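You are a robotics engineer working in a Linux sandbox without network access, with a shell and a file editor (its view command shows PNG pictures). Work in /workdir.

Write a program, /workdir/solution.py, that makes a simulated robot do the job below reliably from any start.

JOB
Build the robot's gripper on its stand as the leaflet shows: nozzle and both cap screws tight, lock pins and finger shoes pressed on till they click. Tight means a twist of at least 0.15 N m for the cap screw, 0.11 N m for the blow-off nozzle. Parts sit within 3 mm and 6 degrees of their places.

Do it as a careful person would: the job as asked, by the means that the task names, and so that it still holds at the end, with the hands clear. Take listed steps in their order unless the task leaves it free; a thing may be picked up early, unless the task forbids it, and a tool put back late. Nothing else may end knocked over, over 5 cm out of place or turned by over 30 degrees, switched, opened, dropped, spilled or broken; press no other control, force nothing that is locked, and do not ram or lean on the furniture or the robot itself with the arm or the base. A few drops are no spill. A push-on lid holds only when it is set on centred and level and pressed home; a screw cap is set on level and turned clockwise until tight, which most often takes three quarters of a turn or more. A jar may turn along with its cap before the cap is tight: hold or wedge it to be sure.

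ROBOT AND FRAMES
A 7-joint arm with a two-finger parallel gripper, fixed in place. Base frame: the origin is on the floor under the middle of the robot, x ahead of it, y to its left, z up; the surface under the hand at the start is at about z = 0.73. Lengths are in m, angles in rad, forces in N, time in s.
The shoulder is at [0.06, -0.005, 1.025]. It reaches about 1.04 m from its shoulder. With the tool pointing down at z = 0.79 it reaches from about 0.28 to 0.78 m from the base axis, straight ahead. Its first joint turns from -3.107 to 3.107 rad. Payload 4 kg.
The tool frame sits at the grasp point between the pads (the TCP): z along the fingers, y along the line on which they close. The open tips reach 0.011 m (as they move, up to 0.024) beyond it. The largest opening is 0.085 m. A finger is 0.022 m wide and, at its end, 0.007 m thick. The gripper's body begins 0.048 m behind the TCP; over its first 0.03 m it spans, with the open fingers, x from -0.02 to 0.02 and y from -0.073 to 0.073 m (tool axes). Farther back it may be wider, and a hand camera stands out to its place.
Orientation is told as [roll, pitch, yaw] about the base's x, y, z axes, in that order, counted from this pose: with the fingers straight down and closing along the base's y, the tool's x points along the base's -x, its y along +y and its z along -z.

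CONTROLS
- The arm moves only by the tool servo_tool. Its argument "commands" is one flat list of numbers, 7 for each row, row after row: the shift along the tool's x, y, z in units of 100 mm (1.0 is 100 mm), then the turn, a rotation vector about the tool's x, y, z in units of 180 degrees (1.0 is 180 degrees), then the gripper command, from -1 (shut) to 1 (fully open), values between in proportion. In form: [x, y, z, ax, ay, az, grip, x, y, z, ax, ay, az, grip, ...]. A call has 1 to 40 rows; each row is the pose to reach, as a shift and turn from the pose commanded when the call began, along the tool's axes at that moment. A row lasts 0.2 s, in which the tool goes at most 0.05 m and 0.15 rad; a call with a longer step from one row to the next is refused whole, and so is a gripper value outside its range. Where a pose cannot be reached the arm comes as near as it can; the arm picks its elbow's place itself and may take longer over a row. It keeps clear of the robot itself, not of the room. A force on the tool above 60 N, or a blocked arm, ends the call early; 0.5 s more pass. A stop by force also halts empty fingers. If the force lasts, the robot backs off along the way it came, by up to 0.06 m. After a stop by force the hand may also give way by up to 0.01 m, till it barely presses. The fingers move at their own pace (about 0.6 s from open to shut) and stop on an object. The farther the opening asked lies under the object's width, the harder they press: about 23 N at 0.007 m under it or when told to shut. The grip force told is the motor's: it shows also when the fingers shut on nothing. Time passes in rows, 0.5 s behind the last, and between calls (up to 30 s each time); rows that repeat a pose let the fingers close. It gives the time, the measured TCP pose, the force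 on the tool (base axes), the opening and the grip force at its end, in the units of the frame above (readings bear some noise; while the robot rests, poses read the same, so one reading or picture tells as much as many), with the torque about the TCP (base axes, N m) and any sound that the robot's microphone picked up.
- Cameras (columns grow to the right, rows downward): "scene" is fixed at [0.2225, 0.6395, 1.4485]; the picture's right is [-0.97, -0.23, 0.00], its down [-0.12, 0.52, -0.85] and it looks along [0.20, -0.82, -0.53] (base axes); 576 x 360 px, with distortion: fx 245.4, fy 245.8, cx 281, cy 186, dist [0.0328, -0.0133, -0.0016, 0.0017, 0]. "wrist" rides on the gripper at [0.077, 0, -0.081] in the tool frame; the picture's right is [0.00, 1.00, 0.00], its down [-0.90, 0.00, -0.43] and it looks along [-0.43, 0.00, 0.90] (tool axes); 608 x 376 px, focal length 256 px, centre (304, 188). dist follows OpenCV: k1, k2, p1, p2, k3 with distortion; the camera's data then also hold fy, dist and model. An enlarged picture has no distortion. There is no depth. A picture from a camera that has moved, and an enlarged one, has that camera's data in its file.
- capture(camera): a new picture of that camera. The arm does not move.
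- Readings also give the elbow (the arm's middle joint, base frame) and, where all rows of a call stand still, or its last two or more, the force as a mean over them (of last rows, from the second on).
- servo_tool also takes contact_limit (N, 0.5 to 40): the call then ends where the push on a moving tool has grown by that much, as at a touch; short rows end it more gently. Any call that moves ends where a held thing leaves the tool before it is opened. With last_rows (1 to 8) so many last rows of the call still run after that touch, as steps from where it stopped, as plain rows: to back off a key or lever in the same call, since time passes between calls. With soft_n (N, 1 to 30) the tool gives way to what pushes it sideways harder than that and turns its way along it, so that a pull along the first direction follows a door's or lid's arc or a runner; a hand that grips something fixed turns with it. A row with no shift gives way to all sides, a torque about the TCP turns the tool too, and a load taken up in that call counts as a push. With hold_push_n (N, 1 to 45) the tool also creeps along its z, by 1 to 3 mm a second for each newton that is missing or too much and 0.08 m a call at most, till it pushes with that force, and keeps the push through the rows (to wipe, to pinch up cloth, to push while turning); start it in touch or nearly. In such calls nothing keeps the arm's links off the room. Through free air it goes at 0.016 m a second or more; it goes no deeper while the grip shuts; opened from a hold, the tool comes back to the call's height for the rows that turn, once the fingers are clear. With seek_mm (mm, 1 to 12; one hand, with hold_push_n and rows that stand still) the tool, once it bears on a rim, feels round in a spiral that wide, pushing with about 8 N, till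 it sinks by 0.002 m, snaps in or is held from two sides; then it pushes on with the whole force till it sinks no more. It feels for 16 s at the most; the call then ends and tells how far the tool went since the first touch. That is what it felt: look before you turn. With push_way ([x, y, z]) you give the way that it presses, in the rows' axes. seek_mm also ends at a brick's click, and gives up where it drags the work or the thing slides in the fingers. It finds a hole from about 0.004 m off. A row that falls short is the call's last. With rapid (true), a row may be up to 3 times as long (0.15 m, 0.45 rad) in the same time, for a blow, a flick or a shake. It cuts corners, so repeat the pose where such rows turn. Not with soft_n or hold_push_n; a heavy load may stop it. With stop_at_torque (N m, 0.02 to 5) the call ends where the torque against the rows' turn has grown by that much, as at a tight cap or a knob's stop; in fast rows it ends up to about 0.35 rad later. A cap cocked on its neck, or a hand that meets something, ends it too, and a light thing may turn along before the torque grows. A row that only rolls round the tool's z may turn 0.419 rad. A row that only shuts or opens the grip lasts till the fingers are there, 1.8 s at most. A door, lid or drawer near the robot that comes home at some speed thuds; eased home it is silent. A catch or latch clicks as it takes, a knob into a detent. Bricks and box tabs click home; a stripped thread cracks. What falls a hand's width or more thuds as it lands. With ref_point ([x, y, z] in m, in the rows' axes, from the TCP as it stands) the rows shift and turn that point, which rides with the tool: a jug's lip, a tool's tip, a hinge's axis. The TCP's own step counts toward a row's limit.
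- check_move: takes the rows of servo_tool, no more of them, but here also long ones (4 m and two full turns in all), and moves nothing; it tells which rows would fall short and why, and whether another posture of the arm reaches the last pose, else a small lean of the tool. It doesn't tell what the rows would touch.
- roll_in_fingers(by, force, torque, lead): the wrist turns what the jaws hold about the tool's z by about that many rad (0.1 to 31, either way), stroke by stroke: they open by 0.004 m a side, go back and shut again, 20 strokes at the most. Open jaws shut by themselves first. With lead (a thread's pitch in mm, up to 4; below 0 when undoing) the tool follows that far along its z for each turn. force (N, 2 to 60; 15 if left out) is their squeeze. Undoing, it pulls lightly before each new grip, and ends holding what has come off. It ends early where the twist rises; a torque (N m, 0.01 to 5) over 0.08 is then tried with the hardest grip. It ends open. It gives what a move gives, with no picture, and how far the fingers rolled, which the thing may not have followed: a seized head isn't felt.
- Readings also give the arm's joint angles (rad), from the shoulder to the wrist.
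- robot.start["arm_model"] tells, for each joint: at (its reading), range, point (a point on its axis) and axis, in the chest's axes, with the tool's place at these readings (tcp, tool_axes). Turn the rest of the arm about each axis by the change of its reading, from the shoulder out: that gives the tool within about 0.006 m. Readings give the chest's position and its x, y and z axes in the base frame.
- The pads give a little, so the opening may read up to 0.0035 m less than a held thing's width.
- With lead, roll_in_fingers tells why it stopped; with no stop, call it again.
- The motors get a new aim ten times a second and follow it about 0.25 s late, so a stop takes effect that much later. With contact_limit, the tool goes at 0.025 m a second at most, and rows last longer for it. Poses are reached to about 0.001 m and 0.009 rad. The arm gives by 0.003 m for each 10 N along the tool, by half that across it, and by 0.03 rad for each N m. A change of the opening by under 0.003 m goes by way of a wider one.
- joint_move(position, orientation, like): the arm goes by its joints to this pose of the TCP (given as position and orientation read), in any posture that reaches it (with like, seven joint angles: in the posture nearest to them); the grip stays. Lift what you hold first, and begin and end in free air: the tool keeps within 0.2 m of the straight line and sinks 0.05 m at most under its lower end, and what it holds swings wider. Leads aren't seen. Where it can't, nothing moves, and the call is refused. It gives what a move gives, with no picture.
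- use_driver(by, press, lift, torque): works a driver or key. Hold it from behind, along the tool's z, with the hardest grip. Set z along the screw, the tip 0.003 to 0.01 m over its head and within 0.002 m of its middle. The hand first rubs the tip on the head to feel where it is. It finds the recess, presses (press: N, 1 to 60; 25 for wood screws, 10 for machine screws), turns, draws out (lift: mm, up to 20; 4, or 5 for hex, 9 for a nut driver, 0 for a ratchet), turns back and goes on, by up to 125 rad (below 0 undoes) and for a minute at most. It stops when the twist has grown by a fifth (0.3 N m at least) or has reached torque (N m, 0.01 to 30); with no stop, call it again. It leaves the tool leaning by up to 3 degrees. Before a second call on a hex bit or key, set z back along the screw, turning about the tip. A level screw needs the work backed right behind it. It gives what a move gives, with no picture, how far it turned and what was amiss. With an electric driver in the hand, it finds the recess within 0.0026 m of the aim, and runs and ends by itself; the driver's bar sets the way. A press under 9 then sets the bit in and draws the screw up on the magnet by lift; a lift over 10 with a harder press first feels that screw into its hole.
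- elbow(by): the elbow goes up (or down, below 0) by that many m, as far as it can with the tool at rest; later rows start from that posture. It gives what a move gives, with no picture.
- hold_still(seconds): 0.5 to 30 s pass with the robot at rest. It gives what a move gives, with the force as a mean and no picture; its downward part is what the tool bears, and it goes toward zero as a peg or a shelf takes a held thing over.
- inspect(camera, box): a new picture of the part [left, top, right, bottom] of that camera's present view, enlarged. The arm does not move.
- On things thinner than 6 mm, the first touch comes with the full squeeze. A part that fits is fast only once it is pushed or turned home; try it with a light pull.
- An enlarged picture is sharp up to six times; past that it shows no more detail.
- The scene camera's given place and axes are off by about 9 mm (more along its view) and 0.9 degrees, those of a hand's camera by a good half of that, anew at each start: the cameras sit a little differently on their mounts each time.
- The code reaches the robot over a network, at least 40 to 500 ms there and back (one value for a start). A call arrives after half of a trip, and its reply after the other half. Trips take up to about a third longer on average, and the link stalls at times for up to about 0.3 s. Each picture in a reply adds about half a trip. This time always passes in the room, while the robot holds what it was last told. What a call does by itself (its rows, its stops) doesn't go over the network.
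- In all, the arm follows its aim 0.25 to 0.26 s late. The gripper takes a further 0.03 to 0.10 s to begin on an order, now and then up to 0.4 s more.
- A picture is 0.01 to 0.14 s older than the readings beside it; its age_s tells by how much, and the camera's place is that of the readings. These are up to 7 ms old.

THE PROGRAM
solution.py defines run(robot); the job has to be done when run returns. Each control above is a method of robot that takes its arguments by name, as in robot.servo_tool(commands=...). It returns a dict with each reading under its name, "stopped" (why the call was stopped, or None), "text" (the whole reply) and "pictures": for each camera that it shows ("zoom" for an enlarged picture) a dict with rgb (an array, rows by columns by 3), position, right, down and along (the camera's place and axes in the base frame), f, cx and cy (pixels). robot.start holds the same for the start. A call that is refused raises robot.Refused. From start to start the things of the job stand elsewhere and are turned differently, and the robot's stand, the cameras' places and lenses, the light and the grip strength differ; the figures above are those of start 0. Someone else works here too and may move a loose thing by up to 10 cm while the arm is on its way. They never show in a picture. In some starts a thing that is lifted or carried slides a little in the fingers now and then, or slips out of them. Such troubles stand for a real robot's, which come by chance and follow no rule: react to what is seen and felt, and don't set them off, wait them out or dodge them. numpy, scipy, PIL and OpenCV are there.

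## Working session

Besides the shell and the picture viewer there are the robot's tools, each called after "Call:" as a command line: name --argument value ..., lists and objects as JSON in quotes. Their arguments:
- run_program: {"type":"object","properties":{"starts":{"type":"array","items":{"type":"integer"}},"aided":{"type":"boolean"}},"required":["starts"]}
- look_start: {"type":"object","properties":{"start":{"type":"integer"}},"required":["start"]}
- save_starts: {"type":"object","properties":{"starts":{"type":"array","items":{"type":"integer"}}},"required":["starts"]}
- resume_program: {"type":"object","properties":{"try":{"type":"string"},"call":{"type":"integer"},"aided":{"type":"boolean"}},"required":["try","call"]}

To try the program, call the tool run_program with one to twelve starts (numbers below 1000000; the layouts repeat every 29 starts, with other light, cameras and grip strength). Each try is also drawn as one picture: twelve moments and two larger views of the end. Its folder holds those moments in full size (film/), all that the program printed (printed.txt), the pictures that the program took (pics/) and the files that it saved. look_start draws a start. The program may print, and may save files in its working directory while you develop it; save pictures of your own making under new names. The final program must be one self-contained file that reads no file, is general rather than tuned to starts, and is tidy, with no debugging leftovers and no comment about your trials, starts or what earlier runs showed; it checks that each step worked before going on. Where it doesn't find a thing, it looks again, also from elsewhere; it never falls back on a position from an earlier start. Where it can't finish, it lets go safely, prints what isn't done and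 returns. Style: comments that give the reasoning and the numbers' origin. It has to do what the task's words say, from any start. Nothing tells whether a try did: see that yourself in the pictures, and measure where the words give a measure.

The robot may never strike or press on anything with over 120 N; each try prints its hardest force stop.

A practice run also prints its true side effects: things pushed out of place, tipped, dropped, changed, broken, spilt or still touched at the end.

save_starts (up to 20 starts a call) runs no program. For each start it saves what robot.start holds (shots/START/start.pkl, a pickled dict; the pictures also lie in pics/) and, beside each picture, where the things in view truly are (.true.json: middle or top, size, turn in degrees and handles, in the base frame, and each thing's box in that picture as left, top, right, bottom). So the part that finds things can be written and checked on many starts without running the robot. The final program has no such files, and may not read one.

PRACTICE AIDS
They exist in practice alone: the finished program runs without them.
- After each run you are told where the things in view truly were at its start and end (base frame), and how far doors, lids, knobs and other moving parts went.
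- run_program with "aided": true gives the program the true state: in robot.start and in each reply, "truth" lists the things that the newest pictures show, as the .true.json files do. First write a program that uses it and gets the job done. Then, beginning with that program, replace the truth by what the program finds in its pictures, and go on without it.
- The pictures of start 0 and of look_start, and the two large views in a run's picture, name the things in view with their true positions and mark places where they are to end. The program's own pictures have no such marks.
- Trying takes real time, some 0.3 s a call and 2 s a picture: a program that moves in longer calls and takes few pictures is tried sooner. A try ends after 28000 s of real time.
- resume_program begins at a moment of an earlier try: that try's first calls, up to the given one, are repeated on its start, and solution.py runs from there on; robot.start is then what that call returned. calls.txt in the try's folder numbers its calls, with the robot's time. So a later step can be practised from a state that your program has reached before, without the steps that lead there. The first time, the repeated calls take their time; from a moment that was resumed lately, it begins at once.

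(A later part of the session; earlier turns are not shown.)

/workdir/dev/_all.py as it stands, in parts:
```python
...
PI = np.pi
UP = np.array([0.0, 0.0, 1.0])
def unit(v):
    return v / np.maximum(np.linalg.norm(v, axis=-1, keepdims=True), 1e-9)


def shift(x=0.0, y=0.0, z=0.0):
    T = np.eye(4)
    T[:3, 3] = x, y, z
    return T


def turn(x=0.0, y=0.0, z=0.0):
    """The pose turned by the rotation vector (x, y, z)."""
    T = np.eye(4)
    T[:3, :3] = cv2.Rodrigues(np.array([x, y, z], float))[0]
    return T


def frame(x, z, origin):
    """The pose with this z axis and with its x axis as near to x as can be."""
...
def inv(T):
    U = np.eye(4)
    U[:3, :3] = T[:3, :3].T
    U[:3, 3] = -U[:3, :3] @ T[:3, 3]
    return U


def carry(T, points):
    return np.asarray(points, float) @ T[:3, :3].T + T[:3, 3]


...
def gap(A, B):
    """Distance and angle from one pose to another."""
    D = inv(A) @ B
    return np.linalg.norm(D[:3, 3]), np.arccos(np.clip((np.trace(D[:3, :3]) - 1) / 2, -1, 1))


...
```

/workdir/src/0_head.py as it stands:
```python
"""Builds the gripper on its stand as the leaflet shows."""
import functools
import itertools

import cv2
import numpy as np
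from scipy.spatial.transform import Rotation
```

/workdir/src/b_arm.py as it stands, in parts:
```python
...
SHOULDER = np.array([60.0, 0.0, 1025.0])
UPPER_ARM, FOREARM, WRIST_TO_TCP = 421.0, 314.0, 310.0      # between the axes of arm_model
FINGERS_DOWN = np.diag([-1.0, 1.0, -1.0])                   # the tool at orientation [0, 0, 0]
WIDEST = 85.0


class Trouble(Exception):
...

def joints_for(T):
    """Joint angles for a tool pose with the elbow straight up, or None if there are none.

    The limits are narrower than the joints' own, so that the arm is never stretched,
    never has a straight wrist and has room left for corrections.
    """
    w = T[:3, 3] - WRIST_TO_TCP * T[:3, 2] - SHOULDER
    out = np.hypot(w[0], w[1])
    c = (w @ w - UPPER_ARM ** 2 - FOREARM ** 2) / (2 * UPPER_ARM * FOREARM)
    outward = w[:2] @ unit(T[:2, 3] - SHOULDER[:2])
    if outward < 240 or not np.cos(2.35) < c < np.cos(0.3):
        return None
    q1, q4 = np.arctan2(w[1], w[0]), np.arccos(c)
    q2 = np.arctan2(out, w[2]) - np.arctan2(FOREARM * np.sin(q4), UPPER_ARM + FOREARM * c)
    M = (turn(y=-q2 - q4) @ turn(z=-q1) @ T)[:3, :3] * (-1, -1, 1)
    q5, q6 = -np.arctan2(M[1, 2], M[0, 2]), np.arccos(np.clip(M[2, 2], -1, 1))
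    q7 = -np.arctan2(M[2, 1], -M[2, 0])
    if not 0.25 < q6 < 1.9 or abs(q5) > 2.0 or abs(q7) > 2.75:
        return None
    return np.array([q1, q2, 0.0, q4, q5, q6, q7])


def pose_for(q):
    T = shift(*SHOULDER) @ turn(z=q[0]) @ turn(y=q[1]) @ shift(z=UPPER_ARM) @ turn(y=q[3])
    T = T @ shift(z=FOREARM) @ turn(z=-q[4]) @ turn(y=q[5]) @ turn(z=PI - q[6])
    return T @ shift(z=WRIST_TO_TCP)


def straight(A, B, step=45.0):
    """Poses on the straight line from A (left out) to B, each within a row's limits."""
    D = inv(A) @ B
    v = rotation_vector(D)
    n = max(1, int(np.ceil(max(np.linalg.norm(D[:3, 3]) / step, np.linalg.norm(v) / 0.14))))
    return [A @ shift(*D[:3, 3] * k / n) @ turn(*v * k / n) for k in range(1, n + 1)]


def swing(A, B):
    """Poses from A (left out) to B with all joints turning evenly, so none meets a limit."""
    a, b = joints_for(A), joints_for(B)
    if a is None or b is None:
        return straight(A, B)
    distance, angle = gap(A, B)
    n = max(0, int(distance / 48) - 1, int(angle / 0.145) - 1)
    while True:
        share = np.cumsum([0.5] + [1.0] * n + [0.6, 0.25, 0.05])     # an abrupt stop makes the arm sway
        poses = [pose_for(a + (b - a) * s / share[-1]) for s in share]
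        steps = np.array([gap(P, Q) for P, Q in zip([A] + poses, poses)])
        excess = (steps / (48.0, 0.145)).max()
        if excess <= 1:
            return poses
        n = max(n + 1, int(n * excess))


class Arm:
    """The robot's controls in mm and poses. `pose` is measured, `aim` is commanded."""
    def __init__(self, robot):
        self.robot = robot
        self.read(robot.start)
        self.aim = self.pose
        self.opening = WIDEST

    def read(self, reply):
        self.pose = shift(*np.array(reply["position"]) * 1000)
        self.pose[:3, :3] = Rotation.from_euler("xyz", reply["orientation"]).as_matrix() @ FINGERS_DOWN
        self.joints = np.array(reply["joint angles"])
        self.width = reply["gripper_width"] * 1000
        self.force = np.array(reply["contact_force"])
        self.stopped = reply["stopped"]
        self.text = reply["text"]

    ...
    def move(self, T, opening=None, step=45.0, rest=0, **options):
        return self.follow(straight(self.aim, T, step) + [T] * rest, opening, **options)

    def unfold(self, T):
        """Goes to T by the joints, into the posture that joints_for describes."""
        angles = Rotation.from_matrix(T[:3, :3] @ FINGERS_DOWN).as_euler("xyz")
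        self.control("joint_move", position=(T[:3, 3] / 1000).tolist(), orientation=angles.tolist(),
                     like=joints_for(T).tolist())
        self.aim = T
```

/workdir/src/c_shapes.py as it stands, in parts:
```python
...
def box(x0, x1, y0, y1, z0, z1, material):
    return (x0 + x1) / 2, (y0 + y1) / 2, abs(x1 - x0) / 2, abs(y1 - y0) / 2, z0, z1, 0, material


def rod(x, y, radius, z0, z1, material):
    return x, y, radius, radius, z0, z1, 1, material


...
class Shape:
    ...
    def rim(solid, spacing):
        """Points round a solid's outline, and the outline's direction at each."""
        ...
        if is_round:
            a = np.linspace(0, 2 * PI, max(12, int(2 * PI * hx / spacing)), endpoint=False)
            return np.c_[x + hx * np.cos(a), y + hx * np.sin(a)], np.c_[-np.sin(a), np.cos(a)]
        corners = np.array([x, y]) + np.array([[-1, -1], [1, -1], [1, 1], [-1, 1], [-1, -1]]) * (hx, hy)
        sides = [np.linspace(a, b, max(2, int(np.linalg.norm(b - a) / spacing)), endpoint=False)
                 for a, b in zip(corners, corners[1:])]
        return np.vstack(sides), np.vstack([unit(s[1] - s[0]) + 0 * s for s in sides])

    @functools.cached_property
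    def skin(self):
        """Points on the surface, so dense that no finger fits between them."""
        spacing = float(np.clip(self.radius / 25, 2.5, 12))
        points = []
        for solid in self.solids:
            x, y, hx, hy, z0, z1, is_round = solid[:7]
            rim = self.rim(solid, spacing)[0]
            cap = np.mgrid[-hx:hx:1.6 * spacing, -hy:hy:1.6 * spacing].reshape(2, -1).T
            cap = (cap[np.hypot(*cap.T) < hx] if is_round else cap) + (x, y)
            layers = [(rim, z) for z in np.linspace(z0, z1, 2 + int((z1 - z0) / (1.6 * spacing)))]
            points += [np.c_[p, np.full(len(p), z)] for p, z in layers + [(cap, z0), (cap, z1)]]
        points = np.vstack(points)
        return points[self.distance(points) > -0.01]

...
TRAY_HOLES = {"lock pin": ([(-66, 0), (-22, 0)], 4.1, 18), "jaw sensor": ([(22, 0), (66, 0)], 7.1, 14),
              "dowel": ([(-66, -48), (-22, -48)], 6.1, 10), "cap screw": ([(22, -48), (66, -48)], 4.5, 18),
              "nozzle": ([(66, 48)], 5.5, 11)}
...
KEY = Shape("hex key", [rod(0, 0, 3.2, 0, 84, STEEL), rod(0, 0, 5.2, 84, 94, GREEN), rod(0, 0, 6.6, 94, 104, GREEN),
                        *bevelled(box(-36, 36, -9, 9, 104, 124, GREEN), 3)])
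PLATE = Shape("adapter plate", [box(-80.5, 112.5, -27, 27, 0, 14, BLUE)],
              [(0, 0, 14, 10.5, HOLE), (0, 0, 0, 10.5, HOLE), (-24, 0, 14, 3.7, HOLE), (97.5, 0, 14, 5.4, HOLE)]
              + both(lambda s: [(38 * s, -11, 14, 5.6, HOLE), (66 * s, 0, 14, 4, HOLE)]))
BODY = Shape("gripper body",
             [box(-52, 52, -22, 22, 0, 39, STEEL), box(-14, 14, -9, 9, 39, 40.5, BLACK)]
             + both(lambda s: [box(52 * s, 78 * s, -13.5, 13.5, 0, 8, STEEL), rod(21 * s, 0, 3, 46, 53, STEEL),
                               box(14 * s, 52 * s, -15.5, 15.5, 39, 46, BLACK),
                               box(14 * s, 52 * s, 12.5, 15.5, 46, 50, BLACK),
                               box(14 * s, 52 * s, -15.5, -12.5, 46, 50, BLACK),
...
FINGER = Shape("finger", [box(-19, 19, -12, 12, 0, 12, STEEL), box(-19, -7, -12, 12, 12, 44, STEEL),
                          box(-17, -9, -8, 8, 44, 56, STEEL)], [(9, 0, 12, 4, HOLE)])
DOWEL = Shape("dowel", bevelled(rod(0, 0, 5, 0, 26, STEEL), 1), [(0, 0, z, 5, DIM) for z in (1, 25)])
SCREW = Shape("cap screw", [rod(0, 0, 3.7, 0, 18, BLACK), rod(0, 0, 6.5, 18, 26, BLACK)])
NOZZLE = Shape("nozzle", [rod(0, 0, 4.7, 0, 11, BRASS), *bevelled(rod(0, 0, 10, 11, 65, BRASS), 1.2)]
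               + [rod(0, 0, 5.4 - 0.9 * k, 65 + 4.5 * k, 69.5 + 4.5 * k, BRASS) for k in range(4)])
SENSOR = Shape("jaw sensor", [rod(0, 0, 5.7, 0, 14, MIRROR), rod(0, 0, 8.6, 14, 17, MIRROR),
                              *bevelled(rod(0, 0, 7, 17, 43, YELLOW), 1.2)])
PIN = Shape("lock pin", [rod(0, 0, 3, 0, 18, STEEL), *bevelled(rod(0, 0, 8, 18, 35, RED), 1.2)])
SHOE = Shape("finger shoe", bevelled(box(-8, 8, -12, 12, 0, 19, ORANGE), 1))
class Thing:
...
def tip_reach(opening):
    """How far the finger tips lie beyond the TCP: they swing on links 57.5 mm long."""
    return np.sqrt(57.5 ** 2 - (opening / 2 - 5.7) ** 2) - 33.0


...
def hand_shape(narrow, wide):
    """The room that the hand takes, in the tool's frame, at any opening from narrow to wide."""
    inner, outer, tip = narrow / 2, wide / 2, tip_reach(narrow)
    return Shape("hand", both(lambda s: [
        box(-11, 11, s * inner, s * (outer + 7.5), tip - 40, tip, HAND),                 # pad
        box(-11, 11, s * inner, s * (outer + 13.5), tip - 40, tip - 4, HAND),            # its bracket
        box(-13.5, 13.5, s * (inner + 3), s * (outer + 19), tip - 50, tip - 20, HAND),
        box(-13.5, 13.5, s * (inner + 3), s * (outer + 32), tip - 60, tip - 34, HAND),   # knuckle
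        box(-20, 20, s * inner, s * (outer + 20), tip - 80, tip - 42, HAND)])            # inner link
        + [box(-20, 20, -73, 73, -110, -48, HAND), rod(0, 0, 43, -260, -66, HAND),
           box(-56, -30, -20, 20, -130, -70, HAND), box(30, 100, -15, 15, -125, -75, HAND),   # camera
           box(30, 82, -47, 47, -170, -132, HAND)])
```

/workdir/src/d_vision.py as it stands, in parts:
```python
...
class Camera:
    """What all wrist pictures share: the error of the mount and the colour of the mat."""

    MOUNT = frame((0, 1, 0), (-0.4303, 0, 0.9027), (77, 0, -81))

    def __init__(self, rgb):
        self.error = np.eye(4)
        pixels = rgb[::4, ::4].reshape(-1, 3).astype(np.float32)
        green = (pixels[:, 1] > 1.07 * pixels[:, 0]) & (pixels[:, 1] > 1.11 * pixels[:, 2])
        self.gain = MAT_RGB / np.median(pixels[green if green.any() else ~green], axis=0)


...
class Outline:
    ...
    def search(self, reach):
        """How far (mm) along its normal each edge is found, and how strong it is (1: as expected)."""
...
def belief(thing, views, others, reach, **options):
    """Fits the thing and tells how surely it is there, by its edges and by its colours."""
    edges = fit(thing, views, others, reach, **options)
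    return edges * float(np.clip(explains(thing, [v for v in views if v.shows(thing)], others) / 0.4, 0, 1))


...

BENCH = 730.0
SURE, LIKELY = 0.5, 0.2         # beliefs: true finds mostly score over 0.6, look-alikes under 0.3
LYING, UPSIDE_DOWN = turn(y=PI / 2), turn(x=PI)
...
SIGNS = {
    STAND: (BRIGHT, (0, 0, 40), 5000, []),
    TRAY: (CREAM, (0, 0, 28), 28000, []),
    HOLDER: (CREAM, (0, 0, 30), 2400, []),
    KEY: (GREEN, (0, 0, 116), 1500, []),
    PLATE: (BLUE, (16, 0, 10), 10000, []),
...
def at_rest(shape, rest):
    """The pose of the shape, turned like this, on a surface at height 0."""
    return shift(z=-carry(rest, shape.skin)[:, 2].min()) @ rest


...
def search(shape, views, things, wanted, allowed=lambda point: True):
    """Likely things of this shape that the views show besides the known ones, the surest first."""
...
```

```bash
cd /workdir
python3 - <<'E'
s=open('src/0_head.py').read()
s=s.replace('from scipy.spatial','from scipy.sparse.csgraph import dijkstra\nfrom scipy.spatial')
open('src/0_head.py','w').write(s)

s=open('src/b_arm.py').read()
a=s.index('def joints_for'); b=s.index('def pose_for')
s=s[:a]+'''def joints_for(T):
    """Joint angles for tool poses with the elbow straight up; NaN where there are none.

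    The limits are narrower than the joints' own, so that the arm is never stretched,
    never has a straight wrist and has room left for corrections.
    """
    w = T[..., :3, 3] - WRIST_TO_TCP * T[..., :3, 2] - SHOULDER
    outward = (w[..., :2] * unit(T[..., :2, 3] - SHOULDER[:2])).sum(-1)
    q1 = np.arctan2(w[..., 1], w[..., 0])
    q4 = np.arccos(np.clip(((w * w).sum(-1) - UPPER_ARM ** 2 - FOREARM ** 2) / (2 * UPPER_ARM * FOREARM), -1, 1))
    q2 = (np.arctan2(np.hypot(w[..., 0], w[..., 1]), w[..., 2])
          - np.arctan2(FOREARM * np.sin(q4), UPPER_ARM + FOREARM * np.cos(q4)))
    c1, s1, c, s = np.cos(q1), np.sin(q1), np.cos(q2 + q4), np.sin(q2 + q4)
    forearm = np.moveaxis(np.array([[c * c1, c * s1, -s], [-s1, c1, 0 * s], [s * c1, s * s1, c]]), (0, 1), (-2, -1))
    M = forearm @ T[..., :3, :3]
    q5, q6 = -np.arctan2(M[..., 1, 2], M[..., 0, 2]), np.arccos(np.clip(M[..., 2, 2], -1, 1))
    q7 = np.arctan2(M[..., 2, 1], M[..., 2, 0])
    within = (outward > 240) & (0.3 < q4) & (q4 < 2.35) & (abs(q5) < 2) & (0.25 < q6) & (q6 < 1.9) & (abs(q7) < 2.75)
    return np.where(within[..., None], np.stack([q1, q2, 0 * q1, q4, q5, q6, q7], -1), np.nan)


def strain(T):
    """How awkward tool poses are for the arm; infinite where they are out of reach."""
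    _, q2, _, q4, _, q6, q7 = np.moveaxis(joints_for(T), -1, 0)
    near_limits = np.maximum(0.1 - q2, 0) + np.maximum(0.6 - q4, 0) + np.maximum(0.55 - q6, 0)
    return np.nan_to_num(2 * near_limits + 0.1 * q7 ** 2, nan=np.inf)


'''+s[b:]
s=s.replace('if a is None or b is None:','if np.isnan(a + b).any():')
s=s.replace('''        self.robot = robot
        self.read(robot.start)''','''        self.robot, self.bias = robot, np.zeros(3)
        self.read(robot.start)''')
s=s.replace('shift(*np.array(reply["position"]) * 1000)','shift(*np.array(reply["position"]) * 1000 + self.bias)')
s=s.replace('''    def unfold(self, T):''','''    def settle(self, T):
        """Goes to T and corrects what the readings show to be off; aims are rounded to 1 mm."""
        for _ in range(3):
            if not self.move(T, rest=2) and self.stopped:
                return False
            distance, angle = gap(self.pose, T)
            if distance < 1.0 and angle < 0.009:
                return True
            self.aim = self.pose
        return distance < 2.5 and angle < 0.02

    def unfold(self, T):''')
s=s.replace('position=(T[:3, 3] / 1000).tolist(), orientation=angles.tolist(),\n                     like=','position=((T[:3, 3] - self.bias) / 1000).tolist(),\n                     orientation=angles.tolist(), like=')
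open('src/b_arm.py','w').write(s)

s=open('src/c_shapes.py').read()
s=s.replace('''    @functools.cached_property
    def skin(self):''','''    @functools.cached_property
    def corners(self):
        rims = [(self.rim(solid, 1e3)[0], z) for solid in self.solids for z in solid[4:6]]
        return np.vstack([np.c_[rim, np.full(len(rim), z)] for rim, z in rims])

    @functools.cached_property
    def skin(self):''')
s=s.replace('rod(0, 0, 43, -260, -66, HAND),','rod(0, 0, 43, -260, -66, HAND), rod(0, 0, 52, -360, -260, HAND),')
s=s.replace('''+ [box(-20, 20, -73, 73, -110, -48, HAND), rod(0, 0, 43, -260, -66, HAND), rod(0, 0, 52, -360, -260, HAND),
           box(-56, -30, -20, 20, -130, -70, HAND), box(30, 100, -15, 15, -125, -75, HAND),   # camera
           box(30, 82, -47, 47, -170, -132, HAND)])''','''+ [box(-20, 20, -73, 73, -110, -48, HAND), box(-56, -30, -20, 20, -130, -70, HAND),       # body
           box(30, 100, -15, 15, -125, -75, HAND), box(30, 82, -47, 47, -170, -132, HAND),        # camera
           rod(0, 0, 43, -260, -66, HAND), rod(0, 0, 52, -360, -260, HAND)])                      # wrist''')
open('src/c_shapes.py','w').write(s)
s=open('src/d_vision.py').read()
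s=s.replace('(77, 0, -81))','(76.9, 0, -81.5))')
s=s.replace('BENCH = 730.0\n','')
open('src/d_vision.py','w').write(s)
s=open('src/b_arm.py').read()
s=s.replace('WIDEST = 85.0\n','WIDEST = 85.0\nBENCH = 730.0\n')
open('src/b_arm.py','w').write(s)
E
cat > src/e_plan.py <<'E'
# ---------------------------------------------------------------- planning

HOVER = 45.0        # the empty hand comes to a grip straight along its fingers from this far
LEANS = np.radians([0] + [s * a for a in (8, 15, 22, 30, 38, 45, 52, 58, 65, 72, 90, 118, 152) for s in (1, -1)])
# Per part: the middle of the faces to grip, how far the tips go past it, how far the pads may
# sit to one side, and the part's width along its y and, if it can be gripped so, along its x.
HOLDS = {PLATE: ((15.5, 0, 8.5), 5.5, 28, [54]), BODY: ((0, 0, 33), 5.5, 14, [44]),
         FINGER: ((-13, 0, 34), 8, 7, [24, 12]), SHOE: ((0, 0, 11), 6, 7, [24, 16]),
         KEY: ((0, 0, 114), 12, 7, [18, 72]), DOWEL: ((0, 0, 21), 5, 7, [10]), SCREW: ((0, 0, 22), 3.5, 7, [13]),
         NOZZLE: ((0, 0, 54), 9, 7, [20]), SENSOR: ((0, 0, 34), 7, 7, [14]), PIN: ((0, 0, 28), 5, 7, [16])}


def clearance(mover, things, enough=30.0):
    """The least distance from a moving thing to the bench and to the things, up to enough."""
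    corners = carry(mover.pose, mover.shape.corners)
    least = min(enough, corners[:, 2].min() - BENCH)
    rough = [mover.distance(t.middle[None])[0] - t.shape.radius for t in things]
    for index in np.argsort(rough):
        if rough[index] < least and least > 0:
            thing = things[index]
            least = min(least, thing.distance(corners).min(), mover.distance(thing.skin()).min())
    return least


@functools.lru_cache(None)
class Grips:
    """The ways to hold a shape, as poses of the tool in the shape's frame."""

    def __init__(self, shape):
        self.centre, depth, play, widths = HOLDS[shape]
        ways = [(0, widths[0])] if shape.spins else [(k * PI / 2 + half, width) for k, width in enumerate(widths)
                                                     for half in (0, PI)]
        table = np.array([(*way, *rest) for way in ways for rest in
                          itertools.product(LEANS, (0, 0.55, -0.55, 1, -1), (0, -1.5, -3, 3))
                          if depth + rest[2] >= 2])
        self.poses = np.array([shift(*self.centre) @ turn(z=yaw) @ turn(y=lean + PI)
                               @ shift(aside * play, 0, depth + deeper - tip_reach(width))
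                               for yaw, width, lean, aside, deeper in table])
        _, self.width, lean, aside, deeper = table.T
        self.straight = lean == 0
        self.centred = self.straight & (aside == 0)
        self.cost = 0.3 * ~self.straight + 0.5 * abs(aside) + 0.2 * abs(deeper) + 0.2 * (self.width != widths[0])
        self.corners = np.array([carry(pose, hand_shape(width, width + 6).corners)
                                 for pose, width in zip(self.poses, self.width)], np.float32)
        count = 24 if shape.spins else 2 if shape is SHOE else 1
        self.spins = np.array([turn(z=2 * PI * k / count) for k in range(count)])       # turns that change nothing


class Station:
    """A pose at which a part can rest, with the cost of each way to hold it there.

    depth is how far the part slides in to get there. The costs leave out the things round about
    till confirm has looked at them.
    """

    def __init__(self, shape, pose, depth, things, allowed=True):
        self.shape, self.pose, self.depth, self.things, self.grips = shape, pose, depth, things, Grips(shape)
        self.poses = pose @ self.grips.spins
        self.lift = (pose[:3, 2] if depth else UP) * (depth + 8)
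        tools = self.poses[:, None] @ self.grips.poses
        lowest = np.array([(self.grips.corners @ P[2, :3].astype(np.float32)).min(1) + P[2, 3] for P in self.poses])
        tilt, roll = np.arccos(np.clip(-tools[..., 2, 2], -1, 1)), abs(tools[..., 2, 1])
        self.cost = (strain(tools) + strain(tools @ shift(z=-HOVER)) + strain(shift(*self.lift) @ tools)) / 3
        self.cost += tilt ** 2 + 4 * roll
        self.cost[(lowest < BENCH + 1) | (tilt > 1.3) | (roll > 0.3) | np.logical_not(allowed)] = np.inf
        self.openings = {}

    def choice(self, grip):
        """The part's and the tool's pose, and the opening to come and go with."""
        spin = self.cost[:, grip].argmin()
        return self.poses[spin], self.poses[spin] @ self.grips.poses[grip], self.openings.get((spin, grip))

    def confirm(self, grip):
        """Settles the cost of a grip among the things; tells whether it was settled before."""
        width, settled = self.grips.width[grip], True
        while np.isfinite(self.cost[:, grip].min()) and self.choice(grip)[2] is None:
            settled, spin, (pose, tool, _) = False, self.cost[:, grip].argmin(), self.choice(grip)
            if clearance(Thing(hand_shape(width + 1, width + 12), tool), [Thing(self.shape, pose)]) < 0.2:
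                self.cost[spin, grip] = np.inf
                continue
            # Wide open fingers forgive a poor aim, narrow ones fit into tight places.
            prices = []
            for opening, price in ((width + 12, 0.0), (width + 6, 0.4)):
                room = 4.0
                for back in (0, 14, 30, HOVER):
                    if room >= 1:
                        room = clearance(Thing(hand_shape(width, opening), tool @ shift(z=-back)), self.things, room)
                prices.append((price + 0.3 * (4 - room) if room >= 1 else np.inf, opening))
                if prices[0][0] <= 0.4:
                    break
            price, self.openings[spin, grip] = min(prices)
            self.cost[spin, grip] += price
        return settled


def route(stations):
    """The cheapest chain of (station, grip, next station) from the first station to the last, or None."""
    while True:
        best = np.array([station.cost.min(0) for station in stations], np.float32)
        pairs = best[:, None] + (best + stations[0].grips.cost.astype(np.float32))
        length, before = dijkstra(pairs.min(2) + 4.0, indices=0, return_predecessors=True)     # 4 for each new grip
        if not np.isfinite(length[-1]):
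            return None
        hops, b = [], len(stations) - 1
        while b:
            hops.insert(0, (stations[before[b]], pairs[before[b], b].argmin(), stations[b]))
            b = before[b]
        if all([station.confirm(grip) for a, grip, b in hops for station in (a, b)]):
            return hops


def free_spots(shape, stand, things):
    """Places on the bench before the stand, the roomiest and handiest first."""
    spots = carry(stand.pose, np.mgrid[-300:381:40, -230:-100:40, 0:1].reshape(3, -1).T)
    room = np.min([t.distance(spots + 10 * UP) for t in things], axis=0) - np.hypot(*(shape.high.max(0) - shape.middle)[:2])
    price = np.maximum(90 - room, 0) + abs(np.linalg.norm((spots - SHOULDER)[:, :2], axis=1) - 500) / 4
    return [spots[k] for k in np.argsort(price) if room[k] > 15]


def parking(shape, stand, tray, things, lying=False):
    """Stations at which to set a part down for a while: the tray's holes for thin ones, else the bench."""
    name = SCREW.name if shape is KEY else shape.name
    if name in TRAY_HOLES and not lying:
        holes, _, depth = TRAY_HOLES[name]
        # A part that is half in its hole slides down the rest by itself; the key is led to the bottom.
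        depth = depth if shape is KEY else min(depth, 9)
        poses = [tray.pose @ shift(x, y, 28 - depth) for x, y in holes]
        others = [t for t in things if t is not tray]
        poses = [pose for pose in poses if clearance(Thing(shape, shift(z=depth) @ pose), others) > 3]
    else:
        depth, rests = 0, [r for r in SIGNS[shape][3] if abs(r[2, 2]) < 0.3] if lying else [np.eye(4)]
        spots = free_spots(shape, stand, things)
        spots = spots[:1] + [s for s in spots if np.linalg.norm(s - spots[0]) > 150][:not lying]
        poses = [shift(*spot) @ at_rest(shape, rest @ shift(*-shape.middle)) for spot in spots for rest in rests]
    yaws = [0] if shape.spins and not lying else np.arange(0, 2 * PI, PI / 4)
    middles = [carry(pose, shape.middle) for pose in poses]
    return [Station(shape, shift(*middle) @ turn(z=yaw) @ shift(*-middle) @ pose, depth, things)
            for pose, middle in zip(poses, middles) for yaw in yaws]


def plan(start, goals, stand, tray):
    """The hops from start to the first of the goals that can be had, by way of parking places if need be."""
    stops = []
    for lying in (None, False, True):
        if lying is not None:
            stops += parking(start.shape, stand, tray, start.things, lying)
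        for goal in goals:
            hops = route([start, *stops, goal])
            if hops:
                return hops
    return None


def path(A, B, opening, held, things):
    """Poses that take the tool from A to B clear of the things, or None. held has its pose in the tool's frame."""
    movers = [Thing(hand_shape(round(opening), round(opening)), np.eye(4)), *([held] if held else [])]

    def room(T, enough):
        return min(clearance(Thing(m.shape, T @ m.pose), things, enough) for m in movers)

    def raised(T, height):
        lowest = min(carry(T @ m.pose, m.shape.corners)[:, 2].min() for m in movers)
        outward = unit((T[:3, 3] - SHOULDER) * (1, 1, 0))
        tries = (shift(*UP * max(BENCH + height - lowest, 0) + outward * k * s) @ T for k in range(0, 200, 15) for s in (-1, 1))
        return next((U for U in tries if np.isfinite(strain(U))), T)

    best, chosen = -np.inf, None
    ends = [(T, min(room(T, 20), 20)) for T in (A, B)]
    # A part that has not been seen yet is 85 mm tall at the most, so only short ways stay lower.
    for height in (0, 95, 140, 190, 240, 300)[gap(A, B)[0] > 70:]:
        up, over = raised(A, height), raised(B, height)
        poses = (straight(A, up, 35) + [up]) * (gap(A, up)[0] > 1) + swing(up, over) + (swing(over, B) if gap(over, B)[0] > 1 else [])
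        worst = np.inf
        for T in [T for P, Q in zip([A] + poses, poses) for T in straight(P, Q, 18)]:
            # The arm cuts corners, so 20 mm are wanted, less only near ends that have less.
            wanted = min(20, *(have + 0.15 * gap(end, T)[0] - 2 for end, have in ends))
            worst = min(worst, room(T, wanted + 1) - wanted, room(T, 1.0) * 100)
            if worst < best:
                break
        if worst > best:
            best, chosen = worst, poses
        if best >= 0:
            break
    return chosen if best > -10 else None


def view_poses(point, distance, lean, up):
    """Tool poses from which the camera sees the point above the fingers, the nearest to the wish first.

    lean is how far the line of sight goes sideways for each mm down; up is the way that the picture's top points.
    """
    outward = unit((point - SHOULDER) * (1, 1, 0))
    changes = itertools.product(np.arange(-0.5, 1.2, 0.1), np.arange(-0.9, 0.91, 0.3), (1, 0.85, 0.7, 1.3))
    for tilt, roll, share in sorted(changes, key=lambda c: abs(c[0]) + 0.5 * abs(c[1]) + 1.5 * abs(1 - c[2])):
        along = unit(np.tan(tilt) * outward + lean - UP)
        camera = frame(np.cross(along, up), along, point - along * max(distance * share, min(distance, 200)))
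        T = camera @ turn(z=roll) @ turn(x=-0.15) @ inv(Camera.MOUNT)
        if strain(T) < 0.6:
            yield T

E
cd dev; python3 - <<'E'
exec(open('common.py').read())
rng=np.random.default_rng(0)
for i in range(5):
    q=np.array([rng.uniform(-1,1),rng.uniform(.3,1),0,rng.uniform(.5,1.5),rng.uniform(-1,1),rng.uniform(.4,1.5),rng.uniform(-2.5,2.5)]); print(q,joints_for(pose_for(q))-q,strain(pose_for(q)))
print(len(hand_shape(10,20).corners))
E
```

```text
[ 0.27  0.49  0.    0.54 -0.97  1.29  2.06] [-0.  0.  0. -0.  0.  0.  0.] 0.5439708685622757
[ 0.21  0.81  0.    1.04  0.87  1.3  -2.49] [ 0.  0.  0. -0.  0.  0.  0.] 0.6181724980325847
[ 0.71  0.32  0.    1.23 -0.65  1.35  0.21] [ 0. -0.  0.  0. -0.  0.  0.] 0.004297581961359246
[-0.4   0.6   0.    0.53 -0.75  1.14  0.74] [ 0. -0. -0. -0.  0.  0. -0.] 0.19752253850274062
[0.23 0.57 0.   1.5  0.96 1.15 0.75] [ 0. -0.  0.  0.  0. -0. -0.] 0.05659498453758759
272
```

```bash
cd /workdir; grep -n -B8 -A12 "use_driver" runs/013_start1/solution.py | cut -c1-220; cut -c1-420 runs/013_start1/printed.txt | head -20
```

```text
96-        a.move(a.p,g=G(w+op),hold=2); p=a.p+[0,0,0.02]; r=a.move(p,step=0.01); print(' left',a.err); a.move([p[0],p[1],0.93]); robot.inspect(camera='wrist',box=[154,100,454,286])
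97-    def foot(t): return np.array([t['centre'][0],t['centre'][1],t['foot_top_z'][0]])
98-    k=all_('t-handle hex key')[0]; P=foot(k); w=0.018; h=0.100
99-    a.move(a.p,g=G(0.04)); a.jump([P[0]-0.05,P[1],0.93],rpy([0,0,pi/2])); a.move([P[0],P[1],0.895]); print(a.err,a.last['joint angles'])
100-    z=P[2]+h+tip(w); a.move([P[0],P[1],z],step=0.01); r=a.move(a.p,g=-1,hold=3); print('key',brief(r))
101-    r=a.move([P[0],P[1],z+0.03],step=0.005); print(a.err,brief(r)); a.move([P[0]-0.05,P[1],z+0.05]);a.move([P[0]-0.08,P[1],0.99]); robot.inspect(camera='wrist',box=[204,150,404,274])
102-    Q=np.array([0.614,-0.021,0.807]); a.jump([Q[0],Q[1],0.99],rpy([0,0,pi/2])); a.move(Q+[0,0,h+tip(w)+0.006]); robot.inspect(camera='wrist',box=[204,120,404,244])
103-    for i in range(3):
104:        r=a.take(robot.use_driver(by=60,press=10,lift=5,torque=0.25)); a.sync(); print('drive',r['orientation'],brief(r),r['stopped']); r2=robot.inspect(camera='wrist',box=[204,120,404,244]); print([t for t in r2['tr
105-        if 'twist' in r['text'] or 'torque of' in r['text']: break
106-    r=a.move(a.p+[0,0,0.02],step=0.005); print(brief(r)); a.move([a.p[0],a.p[1],0.99])
107-    a.jump([P[0]-0.08,P[1],0.99],rpy([0,0,pi/2])); a.move([P[0]-0.05,P[1],z+0.05]);a.move([P[0],P[1],z+0.03]);robot.inspect(camera='wrist',box=[204,120,404,244]); r=a.move([P[0],P[1],z],step=0.005,contact_limit=5); p
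108-    a.move(a.p,g=G(0.04),hold=2); a.move([P[0],P[1],0.895]); a.move([P[0]-0.05,P[1],0.93])
109-    for t,x in zip(all_('gripper finger'),(-33,33)):
110-        y=np.radians(t['yaw']); s=np.sign(x)
111-        pick(foot(t)+Rz(y)@[-0.013,0,0],y+pi,0.024,0.026); put(at(x-13*s,0,54+46),pi-s*pi/2+pi if False else (pi/2 if s>0 else 1.5*pi),0.024,0.026,0.008); leave(0.024,0.006)
112-    r=robot.capture(camera='wrist'); print([t for t in r['truth'] if 'gripper finger' in t['name']])
113-    for t,x in zip(all_('lock pin'),(-42,42)):
114-        P=foot(t)
115-        pick(P,pi,0.016,0.024); put(at(x,0,54+40),pi/2,0.016,0.024,0.018); 
116-        r=a.move(a.p,hold=10,hold_push_n=25); a.sync(); print('push',brief(r)); leave(0.016)
(array([ 0.5,  0.9, -0.3]), array([0. , 0. , 3.2])) [-0.262, 1.306, 0.047, 0.04, -0.047, 1.796, -1.304]
key time: 493.9 | p: [0.7482, -0.1834, 0.8582] | F: [-0.3, 0.0, 0.3] | mean force: [-0.15, 0.01, 0.07] | T: [0.0, -0.03, 0.0] | w: 0.018 | grip_force: 28.1
(array([-0.7 ,  0.4 , -1.01]), array([2. , 4. , 2.2])) time: 496.2 | p: [0.7473, -0.1846, 0.8874] | F: [-0.5, 0.8, -0.7] | T: [-0.01, -0.04, 0.02] | w: 0.018 | grip_force: 28.2
drive [-0.002, -0.014, 0.016] time: 560.5 | p: [0.6126, -0.02, 0.9312] | F: [0.9, -0.6, -0.5] | T: [0.02, 0.0, 0.01] | w: 0.018 | grip_force: 28.2 | turned: 6.336 None
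[{'name': 'cap screw', 'centre': [0.607, -0.019, 0.745], 'size': [0.013, 0.013, 0.026], 'yaw': -171.0, 'tilt': 80, 'foot_top_z': [0.734, 0.757]}, {'name': 'cap screw', 'centre': [0.613, -0.021, 0.793], 'size': [0.013, 0.013, 0.026], 'yaw': 116.0, 'tilt': 0, 'foot_top_z': [0.78, 0.806]}, {'name': 't-handle hex key', 'centre': [0.612, -0.02, 0.869], 'size': [0.072, 0.018, 0.124], 'yaw': -179.0, 'tilt': 1, 'foot_top_z':
drive [-0.002, -0.013, 0.169] time: 619.4 | p: [0.6127, -0.0202, 0.931] | F: [0.9, 0.0, -1.2] | T: [-0.02, 0.02, 0.01] | w: 0.018 | grip_force: 28.5 | turned: 13.544 None
[{'name': 'cap screw', 'centre': [0.607, -0.019, 0.745], 'size': [0.013, 0.013, 0.026], 'yaw': -171.0, 'tilt': 80, 'foot_top_z': [0.734, 0.757]}, {'name': 'cap screw', 'centre': [0.613, -0.021, 0.79], 'size': [0.013, 0.013, 0.026], 'yaw': -3.0, 'tilt': 0, 'foot_top_z': [0.777, 0.803]}, {'name': 't-handle hex key', 'centre': [0.612, -0.02, 0.869], 'size': [0.072, 0.018, 0.124], 'yaw': -170.0, 'tilt': 1, 'foot_top_z': 
drive [-0.002, -0.019, 0.541] time: 673.8 | p: [0.6124, -0.0214, 0.9184] | F: [-0.1, 0.0, 0.8] | T: [0.07, 0.03, 0.0] | w: 0.018 | grip_force: 28.9 | turned: 15.08 | stopped: the twist has grown the twist has grown
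[{'name': 'cap screw', 'centre': [0.607, -0.019, 0.745], 'size': [0.013, 0.013, 0.026], 'yaw': -171.0, 'tilt': 80, 'foot_top_z': [0.734, 0.757]}, {'name': 'cap screw', 'centre': [0.613, -0.021, 0.787], 'size': [0.013, 0.013, 0.026], 'yaw': -149.0, 'tilt': 0, 'foot_top_z': [0.774, 0.8]}, {'name': 't-handle hex key', 'centre': [0.612, -0.022, 0.857], 'size': [0.072, 0.018, 0.124], 'yaw': -149.0, 'tilt': 1, 'foot_top_z'
time: 676.3 | p: [0.6125, -0.0214, 0.9388] | F: [-0.7, -0.4, -1.1] | T: [0.01, -0.04, -0.02] | w: 0.018 | grip_force: 28.6
back time: 688.6 | p: [0.748, -0.1846, 0.8582] | F: [-0.3, 3.1, 0.4] | T: [0.26, 0.02, 0.0] | w: 0.018 | grip_force: 29.1
Traceback (most recent call last):
  File "solution.py", line 111, in run
    pick(foot(t)+Rz(y)@[-0.013,0,0],y+pi,0.024,0.026); put(at(x-13*s,0,54+46),pi-s*pi/2+pi if False else (pi/2 if s>0 else 1.5*pi),0.024,0.026,0.008); leave(0.024,0.006)
    ~~~~^^^^^^^^^^^^^^^^^^^^^^^^^^^^^^^^^^^^^^^^^^^^^
  File "solution.py", line 86, in pick
```

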